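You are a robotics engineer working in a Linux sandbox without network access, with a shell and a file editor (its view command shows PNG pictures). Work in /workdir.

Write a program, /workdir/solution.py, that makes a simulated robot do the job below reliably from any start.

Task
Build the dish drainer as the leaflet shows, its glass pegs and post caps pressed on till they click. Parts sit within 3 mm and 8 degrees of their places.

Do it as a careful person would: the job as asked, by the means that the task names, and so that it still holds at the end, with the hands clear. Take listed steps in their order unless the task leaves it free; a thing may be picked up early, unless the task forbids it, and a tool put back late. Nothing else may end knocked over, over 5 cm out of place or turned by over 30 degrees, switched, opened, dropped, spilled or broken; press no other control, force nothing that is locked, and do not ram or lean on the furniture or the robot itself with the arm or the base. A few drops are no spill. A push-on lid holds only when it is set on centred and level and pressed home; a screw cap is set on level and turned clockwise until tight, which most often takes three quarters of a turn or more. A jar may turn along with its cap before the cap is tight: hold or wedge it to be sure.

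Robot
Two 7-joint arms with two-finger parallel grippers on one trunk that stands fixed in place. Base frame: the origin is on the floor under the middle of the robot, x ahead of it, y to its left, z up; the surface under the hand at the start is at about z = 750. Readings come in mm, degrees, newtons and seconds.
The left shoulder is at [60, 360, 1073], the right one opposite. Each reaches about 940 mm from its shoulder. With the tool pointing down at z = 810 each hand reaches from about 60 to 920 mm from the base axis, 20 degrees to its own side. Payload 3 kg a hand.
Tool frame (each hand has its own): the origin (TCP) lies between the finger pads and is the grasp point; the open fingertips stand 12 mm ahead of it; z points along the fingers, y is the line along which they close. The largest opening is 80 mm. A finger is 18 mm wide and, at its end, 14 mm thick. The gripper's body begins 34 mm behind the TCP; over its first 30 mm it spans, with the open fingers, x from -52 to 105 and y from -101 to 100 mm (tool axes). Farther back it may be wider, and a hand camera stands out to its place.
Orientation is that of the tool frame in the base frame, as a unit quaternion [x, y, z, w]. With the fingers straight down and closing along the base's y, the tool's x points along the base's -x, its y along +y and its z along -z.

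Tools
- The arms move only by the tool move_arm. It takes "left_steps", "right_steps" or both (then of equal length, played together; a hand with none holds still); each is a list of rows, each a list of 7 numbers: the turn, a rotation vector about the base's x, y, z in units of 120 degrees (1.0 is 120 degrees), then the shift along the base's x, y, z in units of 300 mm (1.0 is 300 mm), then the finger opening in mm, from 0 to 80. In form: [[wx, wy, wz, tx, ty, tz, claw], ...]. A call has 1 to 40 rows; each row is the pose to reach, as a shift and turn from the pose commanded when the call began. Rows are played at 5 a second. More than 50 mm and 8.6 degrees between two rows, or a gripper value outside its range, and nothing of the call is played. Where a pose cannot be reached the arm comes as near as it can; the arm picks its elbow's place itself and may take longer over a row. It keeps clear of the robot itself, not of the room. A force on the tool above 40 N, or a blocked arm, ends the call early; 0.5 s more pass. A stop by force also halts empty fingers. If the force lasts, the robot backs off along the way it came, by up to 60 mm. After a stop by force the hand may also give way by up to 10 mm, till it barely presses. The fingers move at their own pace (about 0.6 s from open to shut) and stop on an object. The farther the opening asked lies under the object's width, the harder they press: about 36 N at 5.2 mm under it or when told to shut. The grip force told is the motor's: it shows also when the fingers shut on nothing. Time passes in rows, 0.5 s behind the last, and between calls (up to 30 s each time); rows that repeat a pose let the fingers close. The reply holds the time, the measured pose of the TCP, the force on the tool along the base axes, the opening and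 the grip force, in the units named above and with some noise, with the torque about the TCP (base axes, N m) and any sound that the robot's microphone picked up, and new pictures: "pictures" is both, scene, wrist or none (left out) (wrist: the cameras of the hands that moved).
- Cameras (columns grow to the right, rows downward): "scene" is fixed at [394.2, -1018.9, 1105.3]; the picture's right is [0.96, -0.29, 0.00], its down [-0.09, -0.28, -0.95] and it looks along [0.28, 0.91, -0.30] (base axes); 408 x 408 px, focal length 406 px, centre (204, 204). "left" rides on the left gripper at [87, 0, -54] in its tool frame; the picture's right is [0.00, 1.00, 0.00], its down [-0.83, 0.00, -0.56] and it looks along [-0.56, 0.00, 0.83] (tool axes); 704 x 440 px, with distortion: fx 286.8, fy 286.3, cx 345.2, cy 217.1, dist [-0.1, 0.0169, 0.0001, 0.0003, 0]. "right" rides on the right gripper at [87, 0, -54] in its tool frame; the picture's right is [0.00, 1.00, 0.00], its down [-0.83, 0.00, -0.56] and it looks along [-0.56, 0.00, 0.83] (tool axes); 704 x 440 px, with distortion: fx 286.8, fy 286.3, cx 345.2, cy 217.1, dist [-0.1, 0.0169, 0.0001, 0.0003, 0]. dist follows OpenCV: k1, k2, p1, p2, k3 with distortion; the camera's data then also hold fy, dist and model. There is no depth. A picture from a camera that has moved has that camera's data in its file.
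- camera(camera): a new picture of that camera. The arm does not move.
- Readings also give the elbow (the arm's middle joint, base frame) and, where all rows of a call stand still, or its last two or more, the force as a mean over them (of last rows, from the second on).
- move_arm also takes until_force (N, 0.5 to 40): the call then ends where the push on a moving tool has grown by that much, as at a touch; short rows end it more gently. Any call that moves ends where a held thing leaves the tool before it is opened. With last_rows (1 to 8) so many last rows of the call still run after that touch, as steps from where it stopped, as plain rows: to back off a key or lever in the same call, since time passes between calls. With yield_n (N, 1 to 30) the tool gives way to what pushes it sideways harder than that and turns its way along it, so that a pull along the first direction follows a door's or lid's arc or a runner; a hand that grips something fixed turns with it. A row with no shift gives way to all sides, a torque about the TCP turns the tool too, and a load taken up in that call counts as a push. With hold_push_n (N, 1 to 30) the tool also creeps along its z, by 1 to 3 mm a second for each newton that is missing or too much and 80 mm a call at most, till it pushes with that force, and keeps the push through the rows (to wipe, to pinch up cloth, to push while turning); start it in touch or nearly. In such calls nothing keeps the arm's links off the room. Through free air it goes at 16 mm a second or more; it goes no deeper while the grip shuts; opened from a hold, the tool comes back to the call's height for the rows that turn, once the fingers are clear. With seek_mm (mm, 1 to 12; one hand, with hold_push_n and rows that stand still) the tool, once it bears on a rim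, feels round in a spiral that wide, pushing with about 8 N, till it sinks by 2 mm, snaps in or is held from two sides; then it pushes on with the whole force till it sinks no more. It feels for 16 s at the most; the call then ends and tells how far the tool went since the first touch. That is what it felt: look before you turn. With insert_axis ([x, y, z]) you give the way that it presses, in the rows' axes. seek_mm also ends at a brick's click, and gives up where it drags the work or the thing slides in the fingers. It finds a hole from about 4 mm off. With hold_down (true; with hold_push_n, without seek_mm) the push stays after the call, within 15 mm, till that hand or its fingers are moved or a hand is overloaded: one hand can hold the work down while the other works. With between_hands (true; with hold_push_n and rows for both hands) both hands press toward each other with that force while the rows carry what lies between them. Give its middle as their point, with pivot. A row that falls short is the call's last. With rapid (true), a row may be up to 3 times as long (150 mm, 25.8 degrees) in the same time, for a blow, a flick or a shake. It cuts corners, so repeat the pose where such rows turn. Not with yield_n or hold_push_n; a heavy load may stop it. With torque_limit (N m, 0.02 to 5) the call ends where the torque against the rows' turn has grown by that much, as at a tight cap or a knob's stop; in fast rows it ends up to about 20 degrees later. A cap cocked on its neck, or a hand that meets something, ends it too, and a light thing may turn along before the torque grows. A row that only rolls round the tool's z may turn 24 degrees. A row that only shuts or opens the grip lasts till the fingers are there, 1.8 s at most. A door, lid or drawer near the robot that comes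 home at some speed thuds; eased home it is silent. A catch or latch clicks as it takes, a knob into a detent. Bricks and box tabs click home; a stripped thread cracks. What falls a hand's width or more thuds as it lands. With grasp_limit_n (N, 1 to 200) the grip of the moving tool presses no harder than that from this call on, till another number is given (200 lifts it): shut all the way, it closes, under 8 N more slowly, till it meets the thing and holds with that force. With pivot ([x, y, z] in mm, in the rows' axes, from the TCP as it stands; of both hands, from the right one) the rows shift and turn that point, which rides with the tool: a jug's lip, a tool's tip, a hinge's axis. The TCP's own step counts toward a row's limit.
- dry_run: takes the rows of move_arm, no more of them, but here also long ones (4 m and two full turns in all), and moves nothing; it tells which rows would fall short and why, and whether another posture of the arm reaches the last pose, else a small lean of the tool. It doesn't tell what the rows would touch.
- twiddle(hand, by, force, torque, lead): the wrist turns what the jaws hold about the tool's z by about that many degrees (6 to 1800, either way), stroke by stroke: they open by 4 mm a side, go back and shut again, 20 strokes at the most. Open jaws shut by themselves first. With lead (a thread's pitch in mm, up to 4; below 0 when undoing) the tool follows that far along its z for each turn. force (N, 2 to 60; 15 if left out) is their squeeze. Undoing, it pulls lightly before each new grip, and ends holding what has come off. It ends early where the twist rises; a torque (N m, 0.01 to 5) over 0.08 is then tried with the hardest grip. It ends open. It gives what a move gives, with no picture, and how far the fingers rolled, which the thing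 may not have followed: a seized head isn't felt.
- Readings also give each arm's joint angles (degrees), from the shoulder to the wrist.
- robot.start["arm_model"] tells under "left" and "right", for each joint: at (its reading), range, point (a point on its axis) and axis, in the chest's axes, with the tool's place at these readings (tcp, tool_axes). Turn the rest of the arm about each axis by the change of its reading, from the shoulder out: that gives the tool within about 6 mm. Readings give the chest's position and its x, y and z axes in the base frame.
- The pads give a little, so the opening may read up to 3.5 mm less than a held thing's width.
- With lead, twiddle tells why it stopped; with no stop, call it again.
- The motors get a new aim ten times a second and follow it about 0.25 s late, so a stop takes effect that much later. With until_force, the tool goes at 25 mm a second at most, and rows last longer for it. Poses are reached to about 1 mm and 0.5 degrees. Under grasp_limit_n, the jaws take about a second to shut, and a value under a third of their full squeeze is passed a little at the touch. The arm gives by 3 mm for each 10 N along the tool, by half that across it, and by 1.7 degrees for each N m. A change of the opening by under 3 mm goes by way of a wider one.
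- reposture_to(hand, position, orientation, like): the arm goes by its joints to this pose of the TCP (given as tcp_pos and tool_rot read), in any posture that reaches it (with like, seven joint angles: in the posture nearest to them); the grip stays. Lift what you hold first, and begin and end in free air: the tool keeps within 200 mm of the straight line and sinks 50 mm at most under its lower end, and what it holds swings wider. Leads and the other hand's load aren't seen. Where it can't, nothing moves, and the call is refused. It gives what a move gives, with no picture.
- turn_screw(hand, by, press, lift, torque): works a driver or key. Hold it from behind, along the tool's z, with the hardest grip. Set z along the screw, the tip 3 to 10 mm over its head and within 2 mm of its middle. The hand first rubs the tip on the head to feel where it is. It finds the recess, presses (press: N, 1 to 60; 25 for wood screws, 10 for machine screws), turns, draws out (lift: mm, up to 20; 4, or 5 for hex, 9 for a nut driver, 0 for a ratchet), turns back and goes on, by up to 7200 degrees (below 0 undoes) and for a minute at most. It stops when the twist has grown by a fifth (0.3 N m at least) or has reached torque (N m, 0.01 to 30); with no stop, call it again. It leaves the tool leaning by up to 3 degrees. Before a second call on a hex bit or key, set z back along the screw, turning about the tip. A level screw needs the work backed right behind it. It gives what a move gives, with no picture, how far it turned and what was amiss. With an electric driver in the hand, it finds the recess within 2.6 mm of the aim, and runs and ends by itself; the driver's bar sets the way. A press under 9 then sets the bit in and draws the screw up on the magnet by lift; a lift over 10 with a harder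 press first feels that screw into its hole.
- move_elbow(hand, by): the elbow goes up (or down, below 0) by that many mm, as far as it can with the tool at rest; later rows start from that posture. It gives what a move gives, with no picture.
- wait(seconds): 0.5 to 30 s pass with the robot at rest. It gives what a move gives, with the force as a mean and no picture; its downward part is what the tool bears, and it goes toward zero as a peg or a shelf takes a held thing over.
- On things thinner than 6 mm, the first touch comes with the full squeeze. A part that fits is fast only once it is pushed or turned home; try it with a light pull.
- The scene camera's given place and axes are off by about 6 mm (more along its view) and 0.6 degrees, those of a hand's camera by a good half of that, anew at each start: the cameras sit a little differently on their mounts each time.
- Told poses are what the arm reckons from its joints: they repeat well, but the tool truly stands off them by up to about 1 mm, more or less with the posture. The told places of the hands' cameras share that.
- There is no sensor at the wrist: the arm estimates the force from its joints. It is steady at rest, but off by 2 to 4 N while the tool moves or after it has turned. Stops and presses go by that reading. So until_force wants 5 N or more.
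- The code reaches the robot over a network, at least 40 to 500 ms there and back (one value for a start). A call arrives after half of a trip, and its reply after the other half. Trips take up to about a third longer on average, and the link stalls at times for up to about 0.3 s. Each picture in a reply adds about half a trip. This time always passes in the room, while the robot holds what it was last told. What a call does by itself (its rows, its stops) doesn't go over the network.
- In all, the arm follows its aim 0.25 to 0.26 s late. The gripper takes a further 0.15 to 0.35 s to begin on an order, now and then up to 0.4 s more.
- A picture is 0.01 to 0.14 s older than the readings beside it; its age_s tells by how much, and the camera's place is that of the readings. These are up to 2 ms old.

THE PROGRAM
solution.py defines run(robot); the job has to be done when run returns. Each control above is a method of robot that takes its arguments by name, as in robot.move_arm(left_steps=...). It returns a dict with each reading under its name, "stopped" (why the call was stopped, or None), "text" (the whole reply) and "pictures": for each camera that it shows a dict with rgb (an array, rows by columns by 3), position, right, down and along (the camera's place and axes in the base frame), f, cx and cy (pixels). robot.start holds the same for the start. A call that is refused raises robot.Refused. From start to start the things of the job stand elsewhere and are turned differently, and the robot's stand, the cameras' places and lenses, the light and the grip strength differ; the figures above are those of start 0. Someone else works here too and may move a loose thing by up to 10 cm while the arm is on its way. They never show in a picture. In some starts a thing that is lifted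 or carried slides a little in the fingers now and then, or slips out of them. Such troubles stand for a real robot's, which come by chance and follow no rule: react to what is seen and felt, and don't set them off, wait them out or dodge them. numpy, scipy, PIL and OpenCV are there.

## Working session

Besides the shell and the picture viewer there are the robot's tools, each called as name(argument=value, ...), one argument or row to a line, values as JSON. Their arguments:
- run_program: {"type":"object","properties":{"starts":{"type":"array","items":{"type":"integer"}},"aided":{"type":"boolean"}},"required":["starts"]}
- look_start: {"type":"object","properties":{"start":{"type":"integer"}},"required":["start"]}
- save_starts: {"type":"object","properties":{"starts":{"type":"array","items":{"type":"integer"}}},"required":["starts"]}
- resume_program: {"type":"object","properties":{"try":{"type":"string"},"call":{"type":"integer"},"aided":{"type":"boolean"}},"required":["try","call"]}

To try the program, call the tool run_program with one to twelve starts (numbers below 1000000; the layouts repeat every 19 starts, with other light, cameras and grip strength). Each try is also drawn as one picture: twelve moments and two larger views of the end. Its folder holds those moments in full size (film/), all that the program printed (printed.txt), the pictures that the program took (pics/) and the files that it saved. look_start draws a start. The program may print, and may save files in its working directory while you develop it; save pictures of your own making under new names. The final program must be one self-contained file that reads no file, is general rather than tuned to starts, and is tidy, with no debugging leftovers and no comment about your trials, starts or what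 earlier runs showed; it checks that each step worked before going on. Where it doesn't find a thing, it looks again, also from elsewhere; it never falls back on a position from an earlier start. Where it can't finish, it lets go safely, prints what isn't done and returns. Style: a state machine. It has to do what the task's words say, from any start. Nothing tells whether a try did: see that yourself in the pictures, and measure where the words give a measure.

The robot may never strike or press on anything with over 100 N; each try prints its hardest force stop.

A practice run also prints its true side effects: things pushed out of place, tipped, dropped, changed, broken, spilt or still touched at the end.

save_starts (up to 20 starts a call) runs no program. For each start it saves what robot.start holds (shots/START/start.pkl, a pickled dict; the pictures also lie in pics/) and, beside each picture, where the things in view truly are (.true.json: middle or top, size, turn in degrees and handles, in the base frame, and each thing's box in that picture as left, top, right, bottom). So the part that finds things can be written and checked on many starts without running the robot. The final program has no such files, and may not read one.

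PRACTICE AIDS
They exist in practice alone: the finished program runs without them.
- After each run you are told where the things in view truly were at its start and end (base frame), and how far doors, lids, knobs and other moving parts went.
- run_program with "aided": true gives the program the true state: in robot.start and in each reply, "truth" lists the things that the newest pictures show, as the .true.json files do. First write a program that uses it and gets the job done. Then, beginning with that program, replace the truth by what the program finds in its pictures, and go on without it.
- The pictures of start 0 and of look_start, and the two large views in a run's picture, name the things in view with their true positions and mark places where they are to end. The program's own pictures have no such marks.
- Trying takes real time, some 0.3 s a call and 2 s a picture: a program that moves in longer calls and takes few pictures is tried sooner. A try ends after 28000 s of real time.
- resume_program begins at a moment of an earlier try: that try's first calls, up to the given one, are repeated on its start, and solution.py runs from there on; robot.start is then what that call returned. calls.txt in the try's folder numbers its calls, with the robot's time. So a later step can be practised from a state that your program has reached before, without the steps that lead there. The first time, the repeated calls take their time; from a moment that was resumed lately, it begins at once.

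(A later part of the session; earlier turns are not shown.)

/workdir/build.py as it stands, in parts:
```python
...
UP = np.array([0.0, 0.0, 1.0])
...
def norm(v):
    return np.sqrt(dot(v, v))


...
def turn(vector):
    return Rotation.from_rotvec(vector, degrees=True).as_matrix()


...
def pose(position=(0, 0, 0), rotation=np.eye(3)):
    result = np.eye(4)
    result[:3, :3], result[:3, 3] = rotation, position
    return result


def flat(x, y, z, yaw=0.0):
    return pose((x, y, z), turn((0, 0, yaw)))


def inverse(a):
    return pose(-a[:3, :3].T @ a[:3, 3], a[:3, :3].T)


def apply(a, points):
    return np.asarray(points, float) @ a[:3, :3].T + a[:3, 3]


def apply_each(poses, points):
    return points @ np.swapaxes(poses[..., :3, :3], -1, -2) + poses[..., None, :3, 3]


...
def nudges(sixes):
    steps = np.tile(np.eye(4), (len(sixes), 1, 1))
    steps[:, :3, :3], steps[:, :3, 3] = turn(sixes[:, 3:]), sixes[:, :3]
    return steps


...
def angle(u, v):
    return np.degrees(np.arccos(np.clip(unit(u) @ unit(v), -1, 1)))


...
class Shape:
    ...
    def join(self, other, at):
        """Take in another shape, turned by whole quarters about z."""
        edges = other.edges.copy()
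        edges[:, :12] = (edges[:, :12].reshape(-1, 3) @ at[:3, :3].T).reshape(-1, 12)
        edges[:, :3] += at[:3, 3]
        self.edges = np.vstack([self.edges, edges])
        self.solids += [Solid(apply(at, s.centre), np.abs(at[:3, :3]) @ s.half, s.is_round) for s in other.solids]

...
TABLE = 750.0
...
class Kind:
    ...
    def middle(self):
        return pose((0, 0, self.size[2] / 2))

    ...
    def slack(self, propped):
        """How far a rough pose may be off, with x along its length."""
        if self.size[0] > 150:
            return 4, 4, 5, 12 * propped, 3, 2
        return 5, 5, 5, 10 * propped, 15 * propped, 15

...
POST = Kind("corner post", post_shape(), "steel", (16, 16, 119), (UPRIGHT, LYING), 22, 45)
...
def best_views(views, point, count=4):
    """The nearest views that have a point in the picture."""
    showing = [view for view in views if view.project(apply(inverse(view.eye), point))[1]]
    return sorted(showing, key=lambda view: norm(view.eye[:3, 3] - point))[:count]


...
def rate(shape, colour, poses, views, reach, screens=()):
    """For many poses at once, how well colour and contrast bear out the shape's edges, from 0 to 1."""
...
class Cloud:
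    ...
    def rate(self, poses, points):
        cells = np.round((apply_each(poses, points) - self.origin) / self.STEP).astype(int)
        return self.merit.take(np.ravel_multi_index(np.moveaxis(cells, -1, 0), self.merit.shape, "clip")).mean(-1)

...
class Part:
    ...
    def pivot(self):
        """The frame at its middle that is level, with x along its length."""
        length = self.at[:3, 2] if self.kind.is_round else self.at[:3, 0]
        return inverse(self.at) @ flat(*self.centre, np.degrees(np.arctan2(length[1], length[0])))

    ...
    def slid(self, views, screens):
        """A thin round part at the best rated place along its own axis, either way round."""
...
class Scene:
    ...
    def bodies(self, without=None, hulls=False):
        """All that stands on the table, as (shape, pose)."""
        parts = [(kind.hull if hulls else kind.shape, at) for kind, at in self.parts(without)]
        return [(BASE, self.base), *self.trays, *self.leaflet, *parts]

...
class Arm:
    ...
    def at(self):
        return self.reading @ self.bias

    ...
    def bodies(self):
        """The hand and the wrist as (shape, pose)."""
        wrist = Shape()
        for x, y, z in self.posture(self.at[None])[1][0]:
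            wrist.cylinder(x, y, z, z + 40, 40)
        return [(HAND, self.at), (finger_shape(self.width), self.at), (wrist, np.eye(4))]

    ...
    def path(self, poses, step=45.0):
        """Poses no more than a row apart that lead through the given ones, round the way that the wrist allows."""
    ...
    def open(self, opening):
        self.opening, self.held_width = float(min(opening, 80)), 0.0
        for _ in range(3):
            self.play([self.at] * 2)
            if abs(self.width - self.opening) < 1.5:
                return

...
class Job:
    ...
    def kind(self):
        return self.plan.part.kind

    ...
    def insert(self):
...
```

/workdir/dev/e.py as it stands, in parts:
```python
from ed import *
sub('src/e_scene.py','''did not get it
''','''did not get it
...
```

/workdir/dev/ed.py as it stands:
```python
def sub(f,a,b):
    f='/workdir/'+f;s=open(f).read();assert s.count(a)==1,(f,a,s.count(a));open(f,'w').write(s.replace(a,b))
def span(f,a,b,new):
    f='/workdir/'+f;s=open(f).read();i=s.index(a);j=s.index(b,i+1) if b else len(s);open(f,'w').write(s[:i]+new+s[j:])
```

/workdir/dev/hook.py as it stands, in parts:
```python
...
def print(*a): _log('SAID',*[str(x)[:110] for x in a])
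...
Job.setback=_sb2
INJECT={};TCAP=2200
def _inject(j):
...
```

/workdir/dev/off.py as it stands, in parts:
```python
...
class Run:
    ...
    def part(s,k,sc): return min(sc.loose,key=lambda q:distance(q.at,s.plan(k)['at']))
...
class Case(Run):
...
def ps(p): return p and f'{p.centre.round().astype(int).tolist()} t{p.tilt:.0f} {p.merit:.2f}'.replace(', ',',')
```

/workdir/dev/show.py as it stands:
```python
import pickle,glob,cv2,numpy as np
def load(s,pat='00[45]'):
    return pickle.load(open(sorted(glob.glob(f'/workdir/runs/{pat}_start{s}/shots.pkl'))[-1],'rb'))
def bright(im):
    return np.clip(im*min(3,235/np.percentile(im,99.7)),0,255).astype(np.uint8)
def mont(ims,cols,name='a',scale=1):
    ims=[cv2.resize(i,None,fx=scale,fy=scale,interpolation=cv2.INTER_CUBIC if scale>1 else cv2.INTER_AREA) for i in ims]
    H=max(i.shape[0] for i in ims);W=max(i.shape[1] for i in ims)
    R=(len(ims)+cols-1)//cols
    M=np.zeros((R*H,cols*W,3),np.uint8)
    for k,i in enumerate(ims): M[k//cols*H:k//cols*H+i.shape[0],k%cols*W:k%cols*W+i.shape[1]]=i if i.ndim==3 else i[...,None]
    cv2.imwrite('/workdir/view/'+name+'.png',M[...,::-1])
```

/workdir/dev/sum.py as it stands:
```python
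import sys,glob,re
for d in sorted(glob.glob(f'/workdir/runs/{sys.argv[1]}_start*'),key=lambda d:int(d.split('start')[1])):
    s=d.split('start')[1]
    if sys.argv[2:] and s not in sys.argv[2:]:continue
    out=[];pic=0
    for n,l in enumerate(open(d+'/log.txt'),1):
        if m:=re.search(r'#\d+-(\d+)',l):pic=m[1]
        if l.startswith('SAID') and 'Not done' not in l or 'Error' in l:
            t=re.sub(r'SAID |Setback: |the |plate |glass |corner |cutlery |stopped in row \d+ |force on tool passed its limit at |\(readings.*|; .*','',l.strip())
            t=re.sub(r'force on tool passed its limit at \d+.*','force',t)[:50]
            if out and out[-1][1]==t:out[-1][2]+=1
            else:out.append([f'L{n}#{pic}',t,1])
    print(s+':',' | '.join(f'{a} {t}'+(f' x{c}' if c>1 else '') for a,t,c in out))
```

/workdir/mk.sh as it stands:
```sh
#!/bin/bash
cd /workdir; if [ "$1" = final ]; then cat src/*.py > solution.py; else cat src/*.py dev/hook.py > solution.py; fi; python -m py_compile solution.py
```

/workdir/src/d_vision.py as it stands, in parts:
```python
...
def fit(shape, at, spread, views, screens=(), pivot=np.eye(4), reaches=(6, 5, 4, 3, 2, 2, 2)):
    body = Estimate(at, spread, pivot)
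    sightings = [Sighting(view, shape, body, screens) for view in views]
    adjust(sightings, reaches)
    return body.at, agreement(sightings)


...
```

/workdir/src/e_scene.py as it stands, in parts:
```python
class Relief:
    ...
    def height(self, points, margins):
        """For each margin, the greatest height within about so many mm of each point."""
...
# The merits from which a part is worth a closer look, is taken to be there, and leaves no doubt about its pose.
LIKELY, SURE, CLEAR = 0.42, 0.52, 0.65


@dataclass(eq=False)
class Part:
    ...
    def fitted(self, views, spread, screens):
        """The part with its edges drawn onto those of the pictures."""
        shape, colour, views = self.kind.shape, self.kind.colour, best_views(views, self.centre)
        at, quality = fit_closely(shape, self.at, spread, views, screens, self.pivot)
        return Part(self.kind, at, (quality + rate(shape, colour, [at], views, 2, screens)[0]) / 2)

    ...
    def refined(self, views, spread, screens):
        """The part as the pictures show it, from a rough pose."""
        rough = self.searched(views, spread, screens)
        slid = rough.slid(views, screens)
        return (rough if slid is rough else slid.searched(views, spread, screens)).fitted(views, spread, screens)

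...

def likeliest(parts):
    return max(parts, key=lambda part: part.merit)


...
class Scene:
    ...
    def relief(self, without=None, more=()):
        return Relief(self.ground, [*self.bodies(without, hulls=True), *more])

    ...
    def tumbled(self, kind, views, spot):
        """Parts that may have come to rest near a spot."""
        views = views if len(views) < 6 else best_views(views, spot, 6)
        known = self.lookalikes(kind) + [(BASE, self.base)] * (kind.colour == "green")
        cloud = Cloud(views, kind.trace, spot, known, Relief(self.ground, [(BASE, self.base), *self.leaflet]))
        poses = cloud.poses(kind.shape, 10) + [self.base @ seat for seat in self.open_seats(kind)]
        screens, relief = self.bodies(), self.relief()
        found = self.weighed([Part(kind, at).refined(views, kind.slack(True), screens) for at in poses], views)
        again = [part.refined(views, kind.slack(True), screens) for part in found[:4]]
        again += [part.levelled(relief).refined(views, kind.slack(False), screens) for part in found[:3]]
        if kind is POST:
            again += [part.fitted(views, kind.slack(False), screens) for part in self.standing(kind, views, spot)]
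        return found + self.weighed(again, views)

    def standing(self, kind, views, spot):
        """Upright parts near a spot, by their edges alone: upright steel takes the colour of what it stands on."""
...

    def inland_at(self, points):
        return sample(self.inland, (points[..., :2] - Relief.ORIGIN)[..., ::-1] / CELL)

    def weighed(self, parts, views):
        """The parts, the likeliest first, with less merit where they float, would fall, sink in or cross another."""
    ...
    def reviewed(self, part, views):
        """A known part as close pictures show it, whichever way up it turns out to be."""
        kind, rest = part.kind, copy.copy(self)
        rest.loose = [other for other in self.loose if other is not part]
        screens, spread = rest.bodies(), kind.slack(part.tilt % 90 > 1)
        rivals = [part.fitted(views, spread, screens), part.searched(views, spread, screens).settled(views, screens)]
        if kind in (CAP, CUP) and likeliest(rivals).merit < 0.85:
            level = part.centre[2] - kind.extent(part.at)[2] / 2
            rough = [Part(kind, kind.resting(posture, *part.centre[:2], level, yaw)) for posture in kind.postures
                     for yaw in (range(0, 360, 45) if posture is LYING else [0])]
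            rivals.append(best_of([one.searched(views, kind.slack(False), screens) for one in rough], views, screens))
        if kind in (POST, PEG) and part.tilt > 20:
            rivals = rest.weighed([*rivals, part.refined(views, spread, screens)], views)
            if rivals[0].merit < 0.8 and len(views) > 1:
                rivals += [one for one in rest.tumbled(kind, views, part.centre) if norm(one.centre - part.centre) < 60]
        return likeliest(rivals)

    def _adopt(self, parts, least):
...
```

View /workdir/view/a.png

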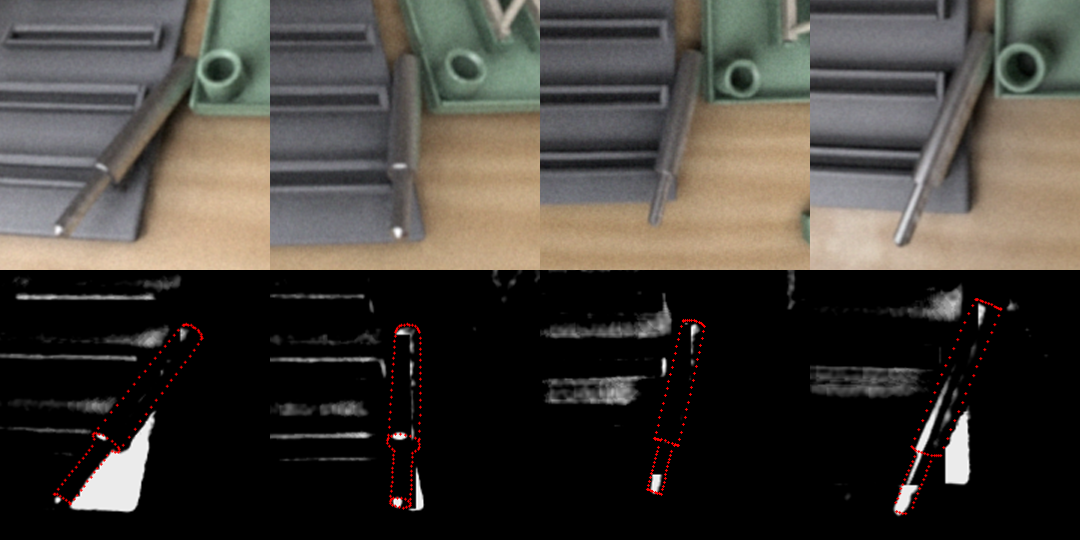

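```bash
cd /workdir; python - <<'E'
import sys;sys.path.insert(0,'dev')
from ed import *
span('src/e_scene.py','''        if kind is POST:
            again +=''','    def inland_at','''        found += self.weighed(again, views)
        if kind is POST and likeliest(found).merit < 0.75:
            upright, lying = (self.by_edges(kind, views, poses(kind, relief, spot)) for poses in (standing, bridging))
            found += self.weighed([part.fitted(views, kind.slack(False), screens) for part in upright[:3]]
                                  + [part.refined(views, kind.slack(True), screens) for part in lying[:6]], views)
        return found

    def by_edges(self, kind, views, poses):
        """The likeliest of many poses, by their edges alone: steel takes the colour of what is round it."""
        merits = np.concatenate([rate(kind.shape.sketch, None, poses[first:first + 600], views, 3)
                                 for first in range(0, len(poses), 600)])
        found = []
        while len(poses) and len(found) < 50:
            found.append(Part(kind, poses[merits.argmax()], merits.max()))
            apart = norm(apply_each(inverse(found[-1].at) @ poses, np.outer((0, 80), UP))[..., :2]).max(1) > 15
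            poses, merits = poses[apart], merits[apart]
        return self.weighed(found, views)

''')
sub('src/e_scene.py','''def likeliest(parts):''','''def standing(kind, relief, spot):
    """The poses in which a round part can stand near a spot."""
    places = np.mgrid[-100:101:2.5, -100:101:2.5].reshape(2, -1).T
    places = spot[:2] + places[np.argsort(norm(places))]
    levels = relief.height(places, [4])[0]
    return nudges(np.c_[places, levels, np.zeros((len(places), 3))][levels < TABLE + 25])


def bridging(kind, relief, spot):
    """The poses in which a rod can lie near a spot, across whatever is under it."""
    along, slopes, poses = np.linspace(-0.5, 0.5, 25) * kind.size[2], np.linspace(-0.6, 0.6, 41), []
    for yaw in range(0, 180, 4):
        places = apply(flat(*spot, yaw), np.mgrid[-108:109:18, -110:111:2.5, :1].reshape(3, -1).T)
        under = relief.height(places[:, None] + np.outer(along, turn((0, 0, yaw))[:, 0]), [2.5])[0]
        levels = (under[:, None] - np.outer(slopes, along)).max(-1) + kind.size[0] / 2
        pitches = np.outer(90 - np.degrees(np.arctan(slopes[levels.argmin(1)])), (0, 0, 0, 0, 1, 0))
        middles = nudges(np.c_[places[:, :2], levels.min(1), 0 * places + yaw * UP]) @ nudges(pitches)
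        poses += list(middles[levels.min(1) < TABLE + 110] @ inverse(kind.middle))
    return np.array(poses)


def likeliest(parts):''')
E
cd dev; OMP_NUM_THREADS=1 timeout 570 python cases.py post; cat > t1.py <<'E'
from off import *
from multiprocessing import Pool
def one(n):
    C=Case(n)
    if not C.true or C.true.tilt<20:return ''
    t=time.time();L=C.sc.by_edges(POST,C.vs,bridging(POST,C.sc.relief(),C.spot))
    e=[norm(apply(inverse(C.true.at)@p.at,np.outer((20,80),UP))[:,:2]).max() for p in L];k=int(np.argmin(e))
    return f'{n} t{C.true.tilt:.0f} d{norm((C.true.centre-C.spot)[:2]):.0f} rank {k} e{e[k]:.0f} {L[k].merit:.2f}/{L[0].merit:.2f} {time.time()-t:.0f}s'
N=[os.path.basename(f)[:-4] for f in sorted(glob.glob('cache/cases/*')) if 'corner' in pickle.load(open(f,'rb'))['kind']]
print('\n'.join(filter(None,Pool(2).map(one,N,1))))
E
OMP_NUM_THREADS=1 python t1.py
```

```text
17 15_102_91 post .67/.40 e1 17s | 15_104_100 post .65/.46 e0 14s | 15_106_415 post .70/.37 e1 16s | 15_110_149  cap .60/.29 e1 6s | 16_115_130  cap BAD None true [639,-179,767] t90 .00 ph [904,-34,812] t109 .36 4s | 16_119_88 post BAD None true [466,273,773] t76 .00 ph [441,298,777] t144 .43 17s
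015_102_91 t89 d88 rank 0 e4 0.76/0.76 5s
015_103_67 t90 d107 rank 0 e2 0.76/0.76 4s
015_106_392 t90 d59 rank 0 e9 0.64/0.64 5s
015_106_431 t89 d93 rank 0 e2 0.80/0.80 5s
015_106_456 t90 d135 rank 0 e4 0.65/0.65 5s
016_117_66 t90 d91 rank 0 e2 0.74/0.74 5s
016_119_123 t106 d66 rank 0 e8 0.72/0.72 5s
016_119_88 t76 d28 rank 5 e4 0.56/0.61 5s
```

```bash
cd /workdir/dev; cat > t1.py <<'E'
from off import *
C=Case('016_119_88');sc=C.sc;S=sc.bodies()
L=sc.by_edges(POST,C.vs,bridging(POST,sc.relief(),C.spot))
for p in L[:7]+[C.true]:
    q=p.refined(C.vs,POST.slack(True),S);m=q.merit;sc.weighed([q],C.vs);r=q.refined(C.vs,POST.slack(True),S);m2=r.merit;sc.weighed([r],C.vs);print(ps(p),'->',ps(q),round(m,2),'->',ps(r),round(m2,2))
print(ps(C.true.fitted(C.vs,POST.slack(True),S)))
E
OMP_NUM_THREADS=1 python t1.py
```

```text
[583,254,758] t90 0.61 -> [580,247,768] t95 0.22 0.57 -> [579,244,761] t102 0.05 0.58
[586,263,765] t85 0.59 -> [543,253,759] t104 0.41 0.54 -> [548,267,745] t100 -0.21 0.37
[451,267,780] t99 0.58 -> [471,275,772] t97 0.29 0.53 -> [483,255,762] t93 0.26 0.52
[567,249,776] t105 0.56 -> [565,243,769] t109 0.35 0.5 -> [550,247,782] t99 0.44 0.56
[479,302,778] t90 0.56 -> [460,296,765] t117 0.35 0.5 -> [485,262,777] t99 0.34 0.57
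[475,267,772] t77 0.56 -> [464,275,770] t87 0.40 0.51 -> [468,271,766] t104 0.34 0.6
[482,283,778] t90 0.56 -> [481,257,770] t88 0.27 0.53 -> [482,255,762] t93 0.27 0.53
[466,273,773] t76 0.00 -> [463,278,755] t106 0.41 0.55 -> [488,263,780] t91 0.35 0.53
[466,273,773] t76 0.69
```

```bash
cd /workdir/dev; cat > t1.py <<'E'
from off import *
from multiprocessing import Pool
def one(n):
    C=Case(n);sc=C.sc;S=sc.bodies();vs=C.vs
    if not C.true or C.true.tilt<20:return ''
    L=sc.by_edges(POST,vs,bridging(POST,sc.relief(),C.spot))[:10];o=n;T=(6,2,2,0,4,3)
    for f in (lambda p:p.refined(vs,POST.slack(True),S),lambda p:p.refined(vs,T,S),lambda p:p.fitted(vs,T,S).slid(vs,S).fitted(vs,T,S),lambda p:p.slid(vs,S).fitted(vs,T,S)):
        Q=sc.weighed([f(p) for p in L],vs);ok=[norm(q.centre-C.true.centre)<5 and angle(q.at[:3,2],C.true.at[:3,2])<10 for q in Q]
        o+=' | %.2f/%.2f'%(max([q.merit for q,k in zip(Q,ok) if k]+[0]),max([q.merit for q,k in zip(Q,ok) if not k]+[0]))
    return o
N=[os.path.basename(f)[:-4] for f in sorted(glob.glob('cache/cases/*')) if 'corner' in pickle.load(open(f,'rb'))['kind']]
print('\n'.join(filter(None,Pool(2).map(one,N,1))))
E
OMP_NUM_THREADS=1 python t1.py
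```

```text
015_102_91 | 0.64/0.62 | 0.68/0.63 | 0.50/0.60 | 0.51/0.59
015_103_67 | 0.83/0.65 | 0.83/0.51 | 0.81/0.50 | 0.84/0.54
015_106_392 | 0.00/0.58 | 0.00/0.53 | 0.00/0.55 | 0.00/0.54
015_106_431 | 0.87/0.70 | 0.85/0.53 | 0.87/0.58 | 0.86/0.60
015_106_456 | 0.78/0.46 | 0.78/0.40 | 0.52/0.45 | 0.54/0.45
016_117_66 | 0.82/0.70 | 0.82/0.60 | 0.70/0.57 | 0.69/0.56
016_119_123 | 0.71/0.67 | 0.68/0.65 | 0.64/0.49 | 0.58/0.53
016_119_88 | 0.00/0.41 | 0.00/0.50 | 0.00/0.42 | 0.00/0.40
```

```bash
cd /workdir/dev; cat > t1.py <<'E'
from off import *
from multiprocessing import Pool
BARE=replace(POST,colour=None)
def slid(self,views,screens):
    steps = [(0, 0, along, flip, 0, 0) for along in sorted(range(-46, 47, 2), key=abs) for flip in (0, 180)]
    poses = self.at @ self.kind.middle @ nudges(np.array(steps)) @ inverse(self.kind.middle)
    return Part(self.kind,poses[rate(self.kind.shape, self.kind.colour, poses, best_views(views, self.centre), 3, screens).argmax()])
Part.slid=slid
def one(n):
    C=Case(n);sc=C.sc;S=sc.bodies();vs=C.vs
    if not C.true or C.true.tilt<20:return ''
    L=sc.by_edges(POST,vs,bridging(POST,sc.relief(),C.spot))[:10];o=n;T=(6,2,2,0,4,3)
    def multi(p):
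        p=p.fitted(vs,T,S)
        return likeliest(Part(POST,p.at@POST.middle@nudges(np.array([(0,0,a,f,0,0)]))[0]@inverse(POST.middle)).fitted(vs,T,S) for a,f in[(0,0),(-10,0),(10,0),(-20,0),(20,0),(0,180),(-10,180),(-20,180),(-30,180),(-40,180)])
    for f in (lambda p:p.fitted(vs,T,S),lambda p:Part(POST,Part(BARE,p.at).refined(vs,T,S).at).fitted(vs,T,S),multi):
        t=time.time();Q=sc.weighed([f(p) for p in L],vs);ok=[norm(q.centre-C.true.centre)<5 and angle(q.at[:3,2],C.true.at[:3,2])<10 for q in Q]
        o+=' | %.2f/%.2f %.0fs'%(max([q.merit for q,k in zip(Q,ok) if k]+[0]),max([q.merit for q,k in zip(Q,ok) if not k]+[0]),time.time()-t)
    return o
N=[os.path.basename(f)[:-4] for f in sorted(glob.glob('cache/cases/*')) if 'corner' in pickle.load(open(f,'rb'))['kind']]
print('\n'.join(filter(None,Pool(2).map(one,N,1))))
E
OMP_NUM_THREADS=1 python t1.py
```

```text
015_102_91 | 0.50/0.58 1s | 0.56/0.64 3s | 0.51/0.59 6s
015_103_67 | 0.00/0.70 1s | 0.82/0.50 3s | 0.82/0.52 5s
015_106_392 | 0.00/0.54 1s | 0.00/0.53 3s | 0.00/0.61 6s
015_106_431 | 0.86/0.53 1s | 0.86/0.62 3s | 0.86/0.58 6s
015_106_456 | 0.00/0.51 1s | 0.39/0.42 3s | 0.57/0.39 6s
016_117_66 | 0.00/0.59 1s | 0.00/0.59 3s | 0.63/0.58 6s
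016_119_123 | 0.00/0.53 1s | 0.72/0.48 3s | 0.00/0.60 7s
016_119_88 | 0.00/0.46 1s | 0.00/0.50 3s | 0.00/0.43 7s
```

```bash
cd /workdir; sed -n '178,255p' src/d_vision.py; cd dev; cat > t1.py <<'E'
from off import *
C=Case('016_119_88');sc=C.sc;S=sc.bodies();T=(6,2,2,0,4,3);vs=C.vs
p=sc.by_edges(POST,C.vs,bridging(POST,sc.relief(),C.spot))[5]
print(ps(sc.weighed([C.true.fitted(vs,T,S)],vs)[0]),apply(inverse(C.true.at)@p.at,np.outer((0,119),UP)))
for a in (0,4,8,12,16):
    q=Part(POST,p.at@pose((0,0,a)));r=Part(POST,fit(POST.shape,q.at,T,vs,S,q.pivot,(3,3,2,2,2))[0]);print(a,rate(POST.shape,None,[q.at],vs,3,S),rate(POST.shape,'steel',[q.at],vs,3,S),ps(q.fitted(vs,T,S)),ps(r))
print(rate(POST.shape,None,[C.true.at],vs,3,S),rate(POST.shape,'steel',[C.true.at],vs,3,S))
E
OMP_NUM_THREADS=1 python t1.py
```

```text
class Sighting:
    """A body in a view. After adjust, count samples were in sight and hits of them lay on an edge."""

    def __init__(self, view, shape, body, screens=(), tool=None, mount=None):
        self.view, self.shape, self.body = view, shape, body
        self.tool = tool or Estimate(view.tool, VIEW_ERROR)
        self.mount = mount or Estimate(view.camera.mount)
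        self.count = self.hits = 0
        points = shape.outline(inverse(self.placed())[:3, 3])[0]
        self.open = view.sees(apply(body.at, points), screens)
        if body is not tool:
            self.open &= ~view.gripper.hides(apply(inverse(view.tool) @ body.at, points), view.camera.mount[:3, 3], -0.4)

    def placed(self):
        return inverse(self.tool.at @ self.mount.at) @ self.body.at

    def equations(self, reach, columns):
        """Weighted rows that tie the free numbers to the edges found within so many pixels."""
        at = self.placed()
        eye = inverse(at)[:3, 3]
        points, tangents, facing = self.shape.outline(eye)
        pixels, normals, inside = self.view.edges(at, points, tangents)
        seen = self.open & facing & inside & ~self.shape.hides(points, eye, -0.4)
        seen &= self.view.clear(pixels) | (norm(points - eye) < IN_HAND)
        points, pixels, normals = points[seen], pixels[seen], normals[seen]
        way, strength = self.view.find_edges(pixels, normals, self.shape.edges[seen, 12:15], reach)
        on_edge = np.abs(way) < np.maximum(0.9, 0.65 * self.view.focal[0] / norm(points - eye))
        self.count, self.hits = len(way), np.sum(on_edge * np.minimum(strength / 0.04, 1))
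        scale = max(0.6, reach / 2.5)
        weight = np.sqrt(np.minimum(strength / 0.08, 1)) / (1 + (way / scale) ** 2) / (1.5 * scale)
        rows = np.zeros((len(way), len(columns)))
        for estimate in {self.body, self.tool, self.mount}:
            change = estimate.change
            for k in estimate.free:
                estimate.set(change + 0.01 * np.eye(6)[k])
                moved = self.view.project(apply(self.placed(), points))[0] - pixels
                rows[:, columns[estimate, k]] = dot(moved, normals) / 0.01
            estimate.set(change)
        return rows * weight[:, None], way * weight


def adjust(sightings, reaches=(6, 5, 4, 3, 2, 2, 2)):
    """Move all estimates together until the shapes' edges lie on those of the pictures."""
    estimates = list(dict.fromkeys(e for s in sightings for e in (s.body, s.tool, s.mount)))
    columns = {key: n for n, key in enumerate((e, k) for e in estimates for k in e.free)}
    stiffness = np.array([e.spread[k] ** -2 for e, k in columns])
    for reach in reaches:
        matrix, vector = np.diag(stiffness), -stiffness * [e.change[k] for e, k in columns]
        for sighting in sightings:
            rows, way = sighting.equations(reach, columns)
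            matrix, vector = matrix + rows.T @ rows, vector + rows.T @ way
        sightings = [s for s in sightings if s.count]
        step = np.linalg.solve(matrix, vector)
        for e in estimates:
            e.set(e.change + [step[columns[e, k]] if e.spread[k] else 0 for k in range(6)])


def agreement(sightings):
    """The share of the edge samples in sight that the pictures bear out."""
    return sum(s.hits for s in sightings) / (sum(s.count for s in sightings) + 4)


def fit(shape, at, spread, views, screens=(), pivot=np.eye(4), reaches=(6, 5, 4, 3, 2, 2, 2)):
    body = Estimate(at, spread, pivot)
    sightings = [Sighting(view, shape, body, screens) for view in views]
    adjust(sightings, reaches)
    return body.at, agreement(sightings)


def fit_closely(shape, at, spread, views, screens, pivot):
    """A fit that is led by the colour cues, and ends on whatever edges are there."""
    body = Estimate(at, spread, pivot)
    adjust([Sighting(view, shape, body, screens) for view in views], (5, 4, 3))
    sightings = [Sighting(view, shape.plain, body, screens) for view in views]
    adjust(sightings, (2, 2))
    return body.at, agreement(sightings)


[466,273,773] t76 0.61 [[  2.85   0.64 -10.01]
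 [  1.12  -5.98 108.79]]
0 [0.59] [0.58] [474,267,772] t75 0.52 [474,267,772] t76 0.00
4 [0.61] [0.6] [471,268,773] t75 0.50 [471,268,774] t77 0.00
8 [0.6] [0.59] [467,270,774] t75 0.50 [467,269,774] t76 0.00
12 [0.58] [0.57] [465,270,774] t75 0.54 [464,270,775] t75 0.00
16 [0.57] [0.56] [460,272,776] t75 0.50 [460,271,776] t75 0.00
[0.68] [0.67]
```

```bash
cd /workdir/dev; cat > t1.py <<'E'
from off import *
from multiprocessing import Pool
def polish(p,vs,S,N):
    rng=np.random.default_rng(0);at=p.at
    for it in range(2):
        for sc_ in (1,.5):
            pv=Part(POST,at).pivot;d=rng.normal(size=(N,6))*np.array((4,2,2,0,3,2.5))*sc_;d[0]=0;P=at@pv@nudges(d)@inverse(pv)
            at=P[rate(POST.shape.sketch,'steel',P,vs,2,S).argmax()]
        at=Part(POST,at).slid(vs,S).at
    return Part(POST,at)
def one(n):
    C=Case(n);sc=C.sc;S=sc.bodies();vs=C.vs
    if not C.true or C.true.tilt<20:return ''
    L=sc.by_edges(POST,vs,bridging(POST,sc.relief(),C.spot))[:10];o=n;T=(6,2,2,0,4,3)
    for f in (lambda p:polish(p,vs,S,200).fitted(vs,T,S),lambda p:polish(p,vs,S,1000).fitted(vs,T,S)):
        t=time.time();Q=sc.weighed([f(p) for p in L],vs);ok=[norm(q.centre-C.true.centre)<5 and angle(q.at[:3,2],C.true.at[:3,2])<10 for q in Q]
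        o+=' | %.2f/%.2f %.0fs'%(max([q.merit for q,k in zip(Q,ok) if k]+[0]),max([q.merit for q,k in zip(Q,ok) if not k]+[0]),time.time()-t)
    return o+f' {ps(Q[0])} {ps(C.true.fitted(vs,T,S))}'
N=[os.path.basename(f)[:-4] for f in sorted(glob.glob('cache/cases/*')) if 'corner' in pickle.load(open(f,'rb'))['kind']]
print('\n'.join(filter(None,Pool(2).map(one,N,1))))
E
OMP_NUM_THREADS=1 python t1.py
```

```text
015_102_91 | 0.69/0.64 2s | 0.69/0.59 5s [474,152,758] t89 0.69 [469,152,758] t90 0.76
015_103_67 | 0.82/0.52 2s | 0.82/0.54 4s [800,362,766] t90 0.82 [799,362,766] t90 0.81
015_106_392 | 0.00/0.52 2s | 0.00/0.51 4s [652,354,764] t88 0.51 [651,356,766] t89 0.79
015_106_431 | 0.86/0.68 2s | 0.86/0.62 4s [677,472,766] t90 0.86 [677,472,766] t90 0.86
015_106_456 | 0.78/0.41 2s | 0.78/0.45 4s [524,161,757] t90 0.78 [524,161,757] t89 0.78
016_117_66 | 0.00/0.62 2s | 0.70/0.59 4s [493,90,758] t89 0.70 [493,91,757] t90 0.83
016_119_123 | 0.72/0.57 2s | 0.73/0.46 4s [416,302,769] t107 0.73 [416,303,769] t106 0.77
016_119_88 | 0.00/0.41 2s | 0.00/0.45 5s [503,260,764] t102 0.45 [466,273,773] t76 0.69
```

```bash
cd /workdir/dev; cat > t1.py <<'E'
from off import *
from multiprocessing import Pool
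T=(6,2,2,0,4,3)
def shaken(p,vs,S,rng,n):
    return likeliest([p]+[Part(p.kind,at).fitted(vs,T,S) for at in p.at@p.pivot@nudges(rng.normal(size=(n,6))*T)@inverse(p.pivot)])
def one(n):
    C=Case(n);sc=C.sc;S=sc.bodies();vs=C.vs
    if not C.true or C.true.tilt<20:return ''
    L=sc.by_edges(POST,vs,bridging(POST,sc.relief(),C.spot))[:8];o=n
    for seed in range(3):
        t=time.time();rng=np.random.default_rng(seed)
        Q=[Part(POST,p.at) for p in L]+[p.refined(vs,T,S) for p in L]
        for keep,k in ((16,5),(6,10),(2,20)):Q=sc.weighed([shaken(Part(POST,p.at).fitted(vs,T,S),vs,S,rng,k) for p in Q[:keep]],vs)
        ok=[norm(q.centre-C.true.centre)<3 and angle(q.at[:3,2],C.true.at[:3,2])<10 for q in Q]
        o+=' | %.2f %s %.0fs'%(Q[0].merit,ok[0],time.time()-t)
    return o+f' {ps(Q[0])} {ps(C.true.fitted(vs,T,S))}'
N=[os.path.basename(f)[:-4] for f in sorted(glob.glob('cache/cases/*')) if 'corner' in pickle.load(open(f,'rb'))['kind']]
print('\n'.join(filter(None,Pool(2).map(one,N,1))))
E
OMP_NUM_THREADS=1 python t1.py
```

```text
015_102_91 | 0.70 False 15s | 0.68 False 12s | 0.72 True 14s [468,152,758] t90 0.72 [469,152,758] t90 0.76
015_103_67 | 0.84 True 13s | 0.84 True 11s | 0.84 True 13s [800,362,766] t90 0.84 [799,362,766] t90 0.81
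015_106_392 | 0.54 False 13s | 0.60 False 13s | 0.61 False 14s [650,358,766] t86 0.61 [651,356,766] t89 0.79
015_106_431 | 0.86 True 12s | 0.86 True 12s | 0.86 True 13s [677,472,766] t90 0.86 [677,472,766] t90 0.86
015_106_456 | 0.78 True 14s | 0.78 True 14s | 0.78 True 14s [524,161,757] t90 0.78 [524,161,757] t89 0.78
016_117_66 | 0.82 True 14s | 0.82 True 13s | 0.82 True 13s [493,91,757] t90 0.82 [493,91,757] t90 0.83
016_119_123 | 0.74 True 13s | 0.74 True 13s | 0.72 True 13s [416,302,769] t107 0.72 [416,303,769] t106 0.77
016_119_88 | 0.52 False 14s | 0.50 False 15s | 0.57 True 14s [466,273,772] t77 0.57 [466,273,773] t76 0.69
```

```bash
cd /workdir; python - <<'E'
import sys;sys.path.insert(0,'dev')
from ed import *
span('src/e_scene.py','''        if kind is POST and likeliest(found).merit < 0.75:''','    def by_edges','''        return found + (self.dull_posts(views, spot) if kind is POST and likeliest(found).merit < 0.75 else [])

    def dull_posts(self, views, spot):
        """Posts near a spot that their colour does not give away: steel mirrors what is round it."""
        screens, relief, spread = self.bodies(), self.relief(), (6, 2, 2, 0, 4, 3)
        upright = self.by_edges(POST, views, standing(POST, relief, spot))[:3]
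        lying = self.by_edges(POST, views, bridging(POST, relief, spot))[:8]
        lying += [part.refined(views, spread, screens) for part in lying]
        for kept in (16, 6, 2):
            lying = self.weighed([part.shaken(views, spread, screens, 80 // kept) for part in lying[:kept]], views)
        return lying + self.weighed([part.fitted(views, POST.slack(False), screens) for part in upright], views)

''')
sub('src/e_scene.py','"""The likeliest of many poses, by their edges alone: steel takes the colour of what is round it."""','"""The likeliest of many poses of a rod, by its edges alone."""')
sub('src/e_scene.py','''    def slid(self''','''    def shaken(self, views, spread, screens, count):
        """The best of so many fits that begin round about."""
        draws = np.vstack([np.zeros(6), np.random.default_rng(count).normal(size=(count, 6)) * spread])
        starts = self.at @ self.pivot @ nudges(draws) @ inverse(self.pivot)
        return likeliest(Part(self.kind, at).fitted(views, spread, screens) for at in starts)

    def slid(self''')
E
cd dev; OMP_NUM_THREADS=1 timeout 570 python cases.py corner; cd ..; python dev/sum.py 016 113 114 115 117 118 121;  awk '/post cap slipped/{f=1} f' runs/016_start115/log.txt | grep -v "^insert\|^verify\|^   !" | sed 's/missing ([0 ]*)//; s/base .*//' | cut -c1-140
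```

```text
11 15_102_91 post BAD [477,152,758] t90 .70 true [470,152,758] t89 .00 ph [468,-190,759] t90 .40 34s | 15_104_100 post .65/.55 e0 29s | 15_106_415 post .70/.35 e1 32s | 15_106_463 post .75/.60 e1 48s | 16_119_88 post .57/.43 e1 31s
113: L102#92 short rail slipped out of fingers
114: L3#7 a post cap lies otherwise than it seemed | L99#89 short rail: it has moved | L101#90 a short rail is not where it was seen
115: L82#72 one end of long rail missed its post x4 | L89#81 long rail does not go in | L137#129 post cap slipped out of fingers | L142#143 post cap: it has moved
117: L76#65 post slipped out of fingers | L112#105 short rail slipped out of fingers
118: L82#72 one end of long rail missed its post
121: L106#98 short rail: it has moved | L108#99 a short rail is not where it was seen
SAID Setback: the post cap slipped out of the fingers
look_round #130-133 t1308 5s  missing (0 0 0 0 0 0 1) 
search #134-141 t1358 8s  ( cap (636 -179 768) 90 0.67)  
choose  t1358 12s  == post cap right 2.33 [636.2 -178.6 767.6] -> [578.5 -217.5 768.3] tilt 90 TOPPLE lean 15 51
inspect #142-143 t1386 1s (0.66 [-4.2 -5.3 7.6 -39.6 90.0 35.6])
SAID Setback: post cap: it has moved
grasp #144-144 t1397 0s (0.31)
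inspect #145-146 t1404 1s (0.80 [-1.7 -0.4 -0.9 0.6 -1.4 47.5])
grasp #147-147 t1422 0s (0.67)
set_down #148-148 t1441 0s (0.79 0.78 [-6.5 2.5 -5.4] -5.07)
look_round #149-152 t1466 7s  ( cap (582 -218 766) 0 0.85)  
choose  t1466 1s  == post cap left 2.47 [581.7 -217.6 766.2] -> [780.9 17.4 869.3] tilt 0 seat lean 15 15
inspect #153-154 t1489 1s (0.88 [-0.5 0.0 -0.7 -0.0 -0.0 -15.2])
grasp #155-155 t1502 0s (0.81)
align #156-156 t1507 0s (0.91 0.71 [-7.0 5.3 15.0]) 
choose  t1524 1s  == post cap right 0.40 [700.1 -352.0 765.8] -> [486.9 98.0 868.5] tilt 0 seat lean 0 0
inspect #158-159 t1538 2s (0.84 [0.3 -0.3 -0.3 0.0 0.0 11.9])
grasp #160-160 t1554 0s (0.77)
align #161-162 t1583 2s (0.46 0.79 [-0.3 -0.1 -21.2] 0.68 0.94 [-0.5 -1.9 0.8]) 
choose  t1598 0s  == post cap right 0.40 [486.5 96.7 877.8] -> [486.7 96.3 869.2] tilt 0 seat lean 0 2
```

```bash
cd /workdir; python - <<'E'
import sys;sys.path.insert(0,'dev')
from ed import *
sub('src/e_scene.py','''if norm(one.centre - part.centre) < 60]
''','''if norm(one.centre - part.centre) < 60]
                rivals += rest.weighed([likeliest(rivals).shaken(views, ALONG_ROD, screens, 30)], views)
''')
sub('src/e_scene.py','''        screens, relief, spread = self.bodies(), self.relief(), (6, 2, 2, 0, 4, 3)
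''','''        screens, relief = self.bodies(), self.relief()
''')
sub('src/e_scene.py','part.refined(views, spread, screens) for part in lying]','part.refined(views, ALONG_ROD, screens) for part in lying]')
sub('src/e_scene.py','part.shaken(views, spread, screens, 80 // kept)','part.shaken(views, ALONG_ROD, screens, 80 // kept)')
sub('src/e_scene.py','''LIKELY, SURE, CLEAR = 0.42, 0.52, 0.65
''','''LIKELY, SURE, CLEAR = 0.42, 0.52, 0.65
ALONG_ROD = (6, 2, 2, 0, 4, 3)          # how far the pose of a lying rod may be off once its sides are found
''')
sub('dev/hook.py','INJECT={};','INJECT=dict(hoop=.8,peg=.5,cup=.25,post=.6,long=.3,short=.3,cap=.5);')
E
./mk.sh
```

```text
(no output)
```

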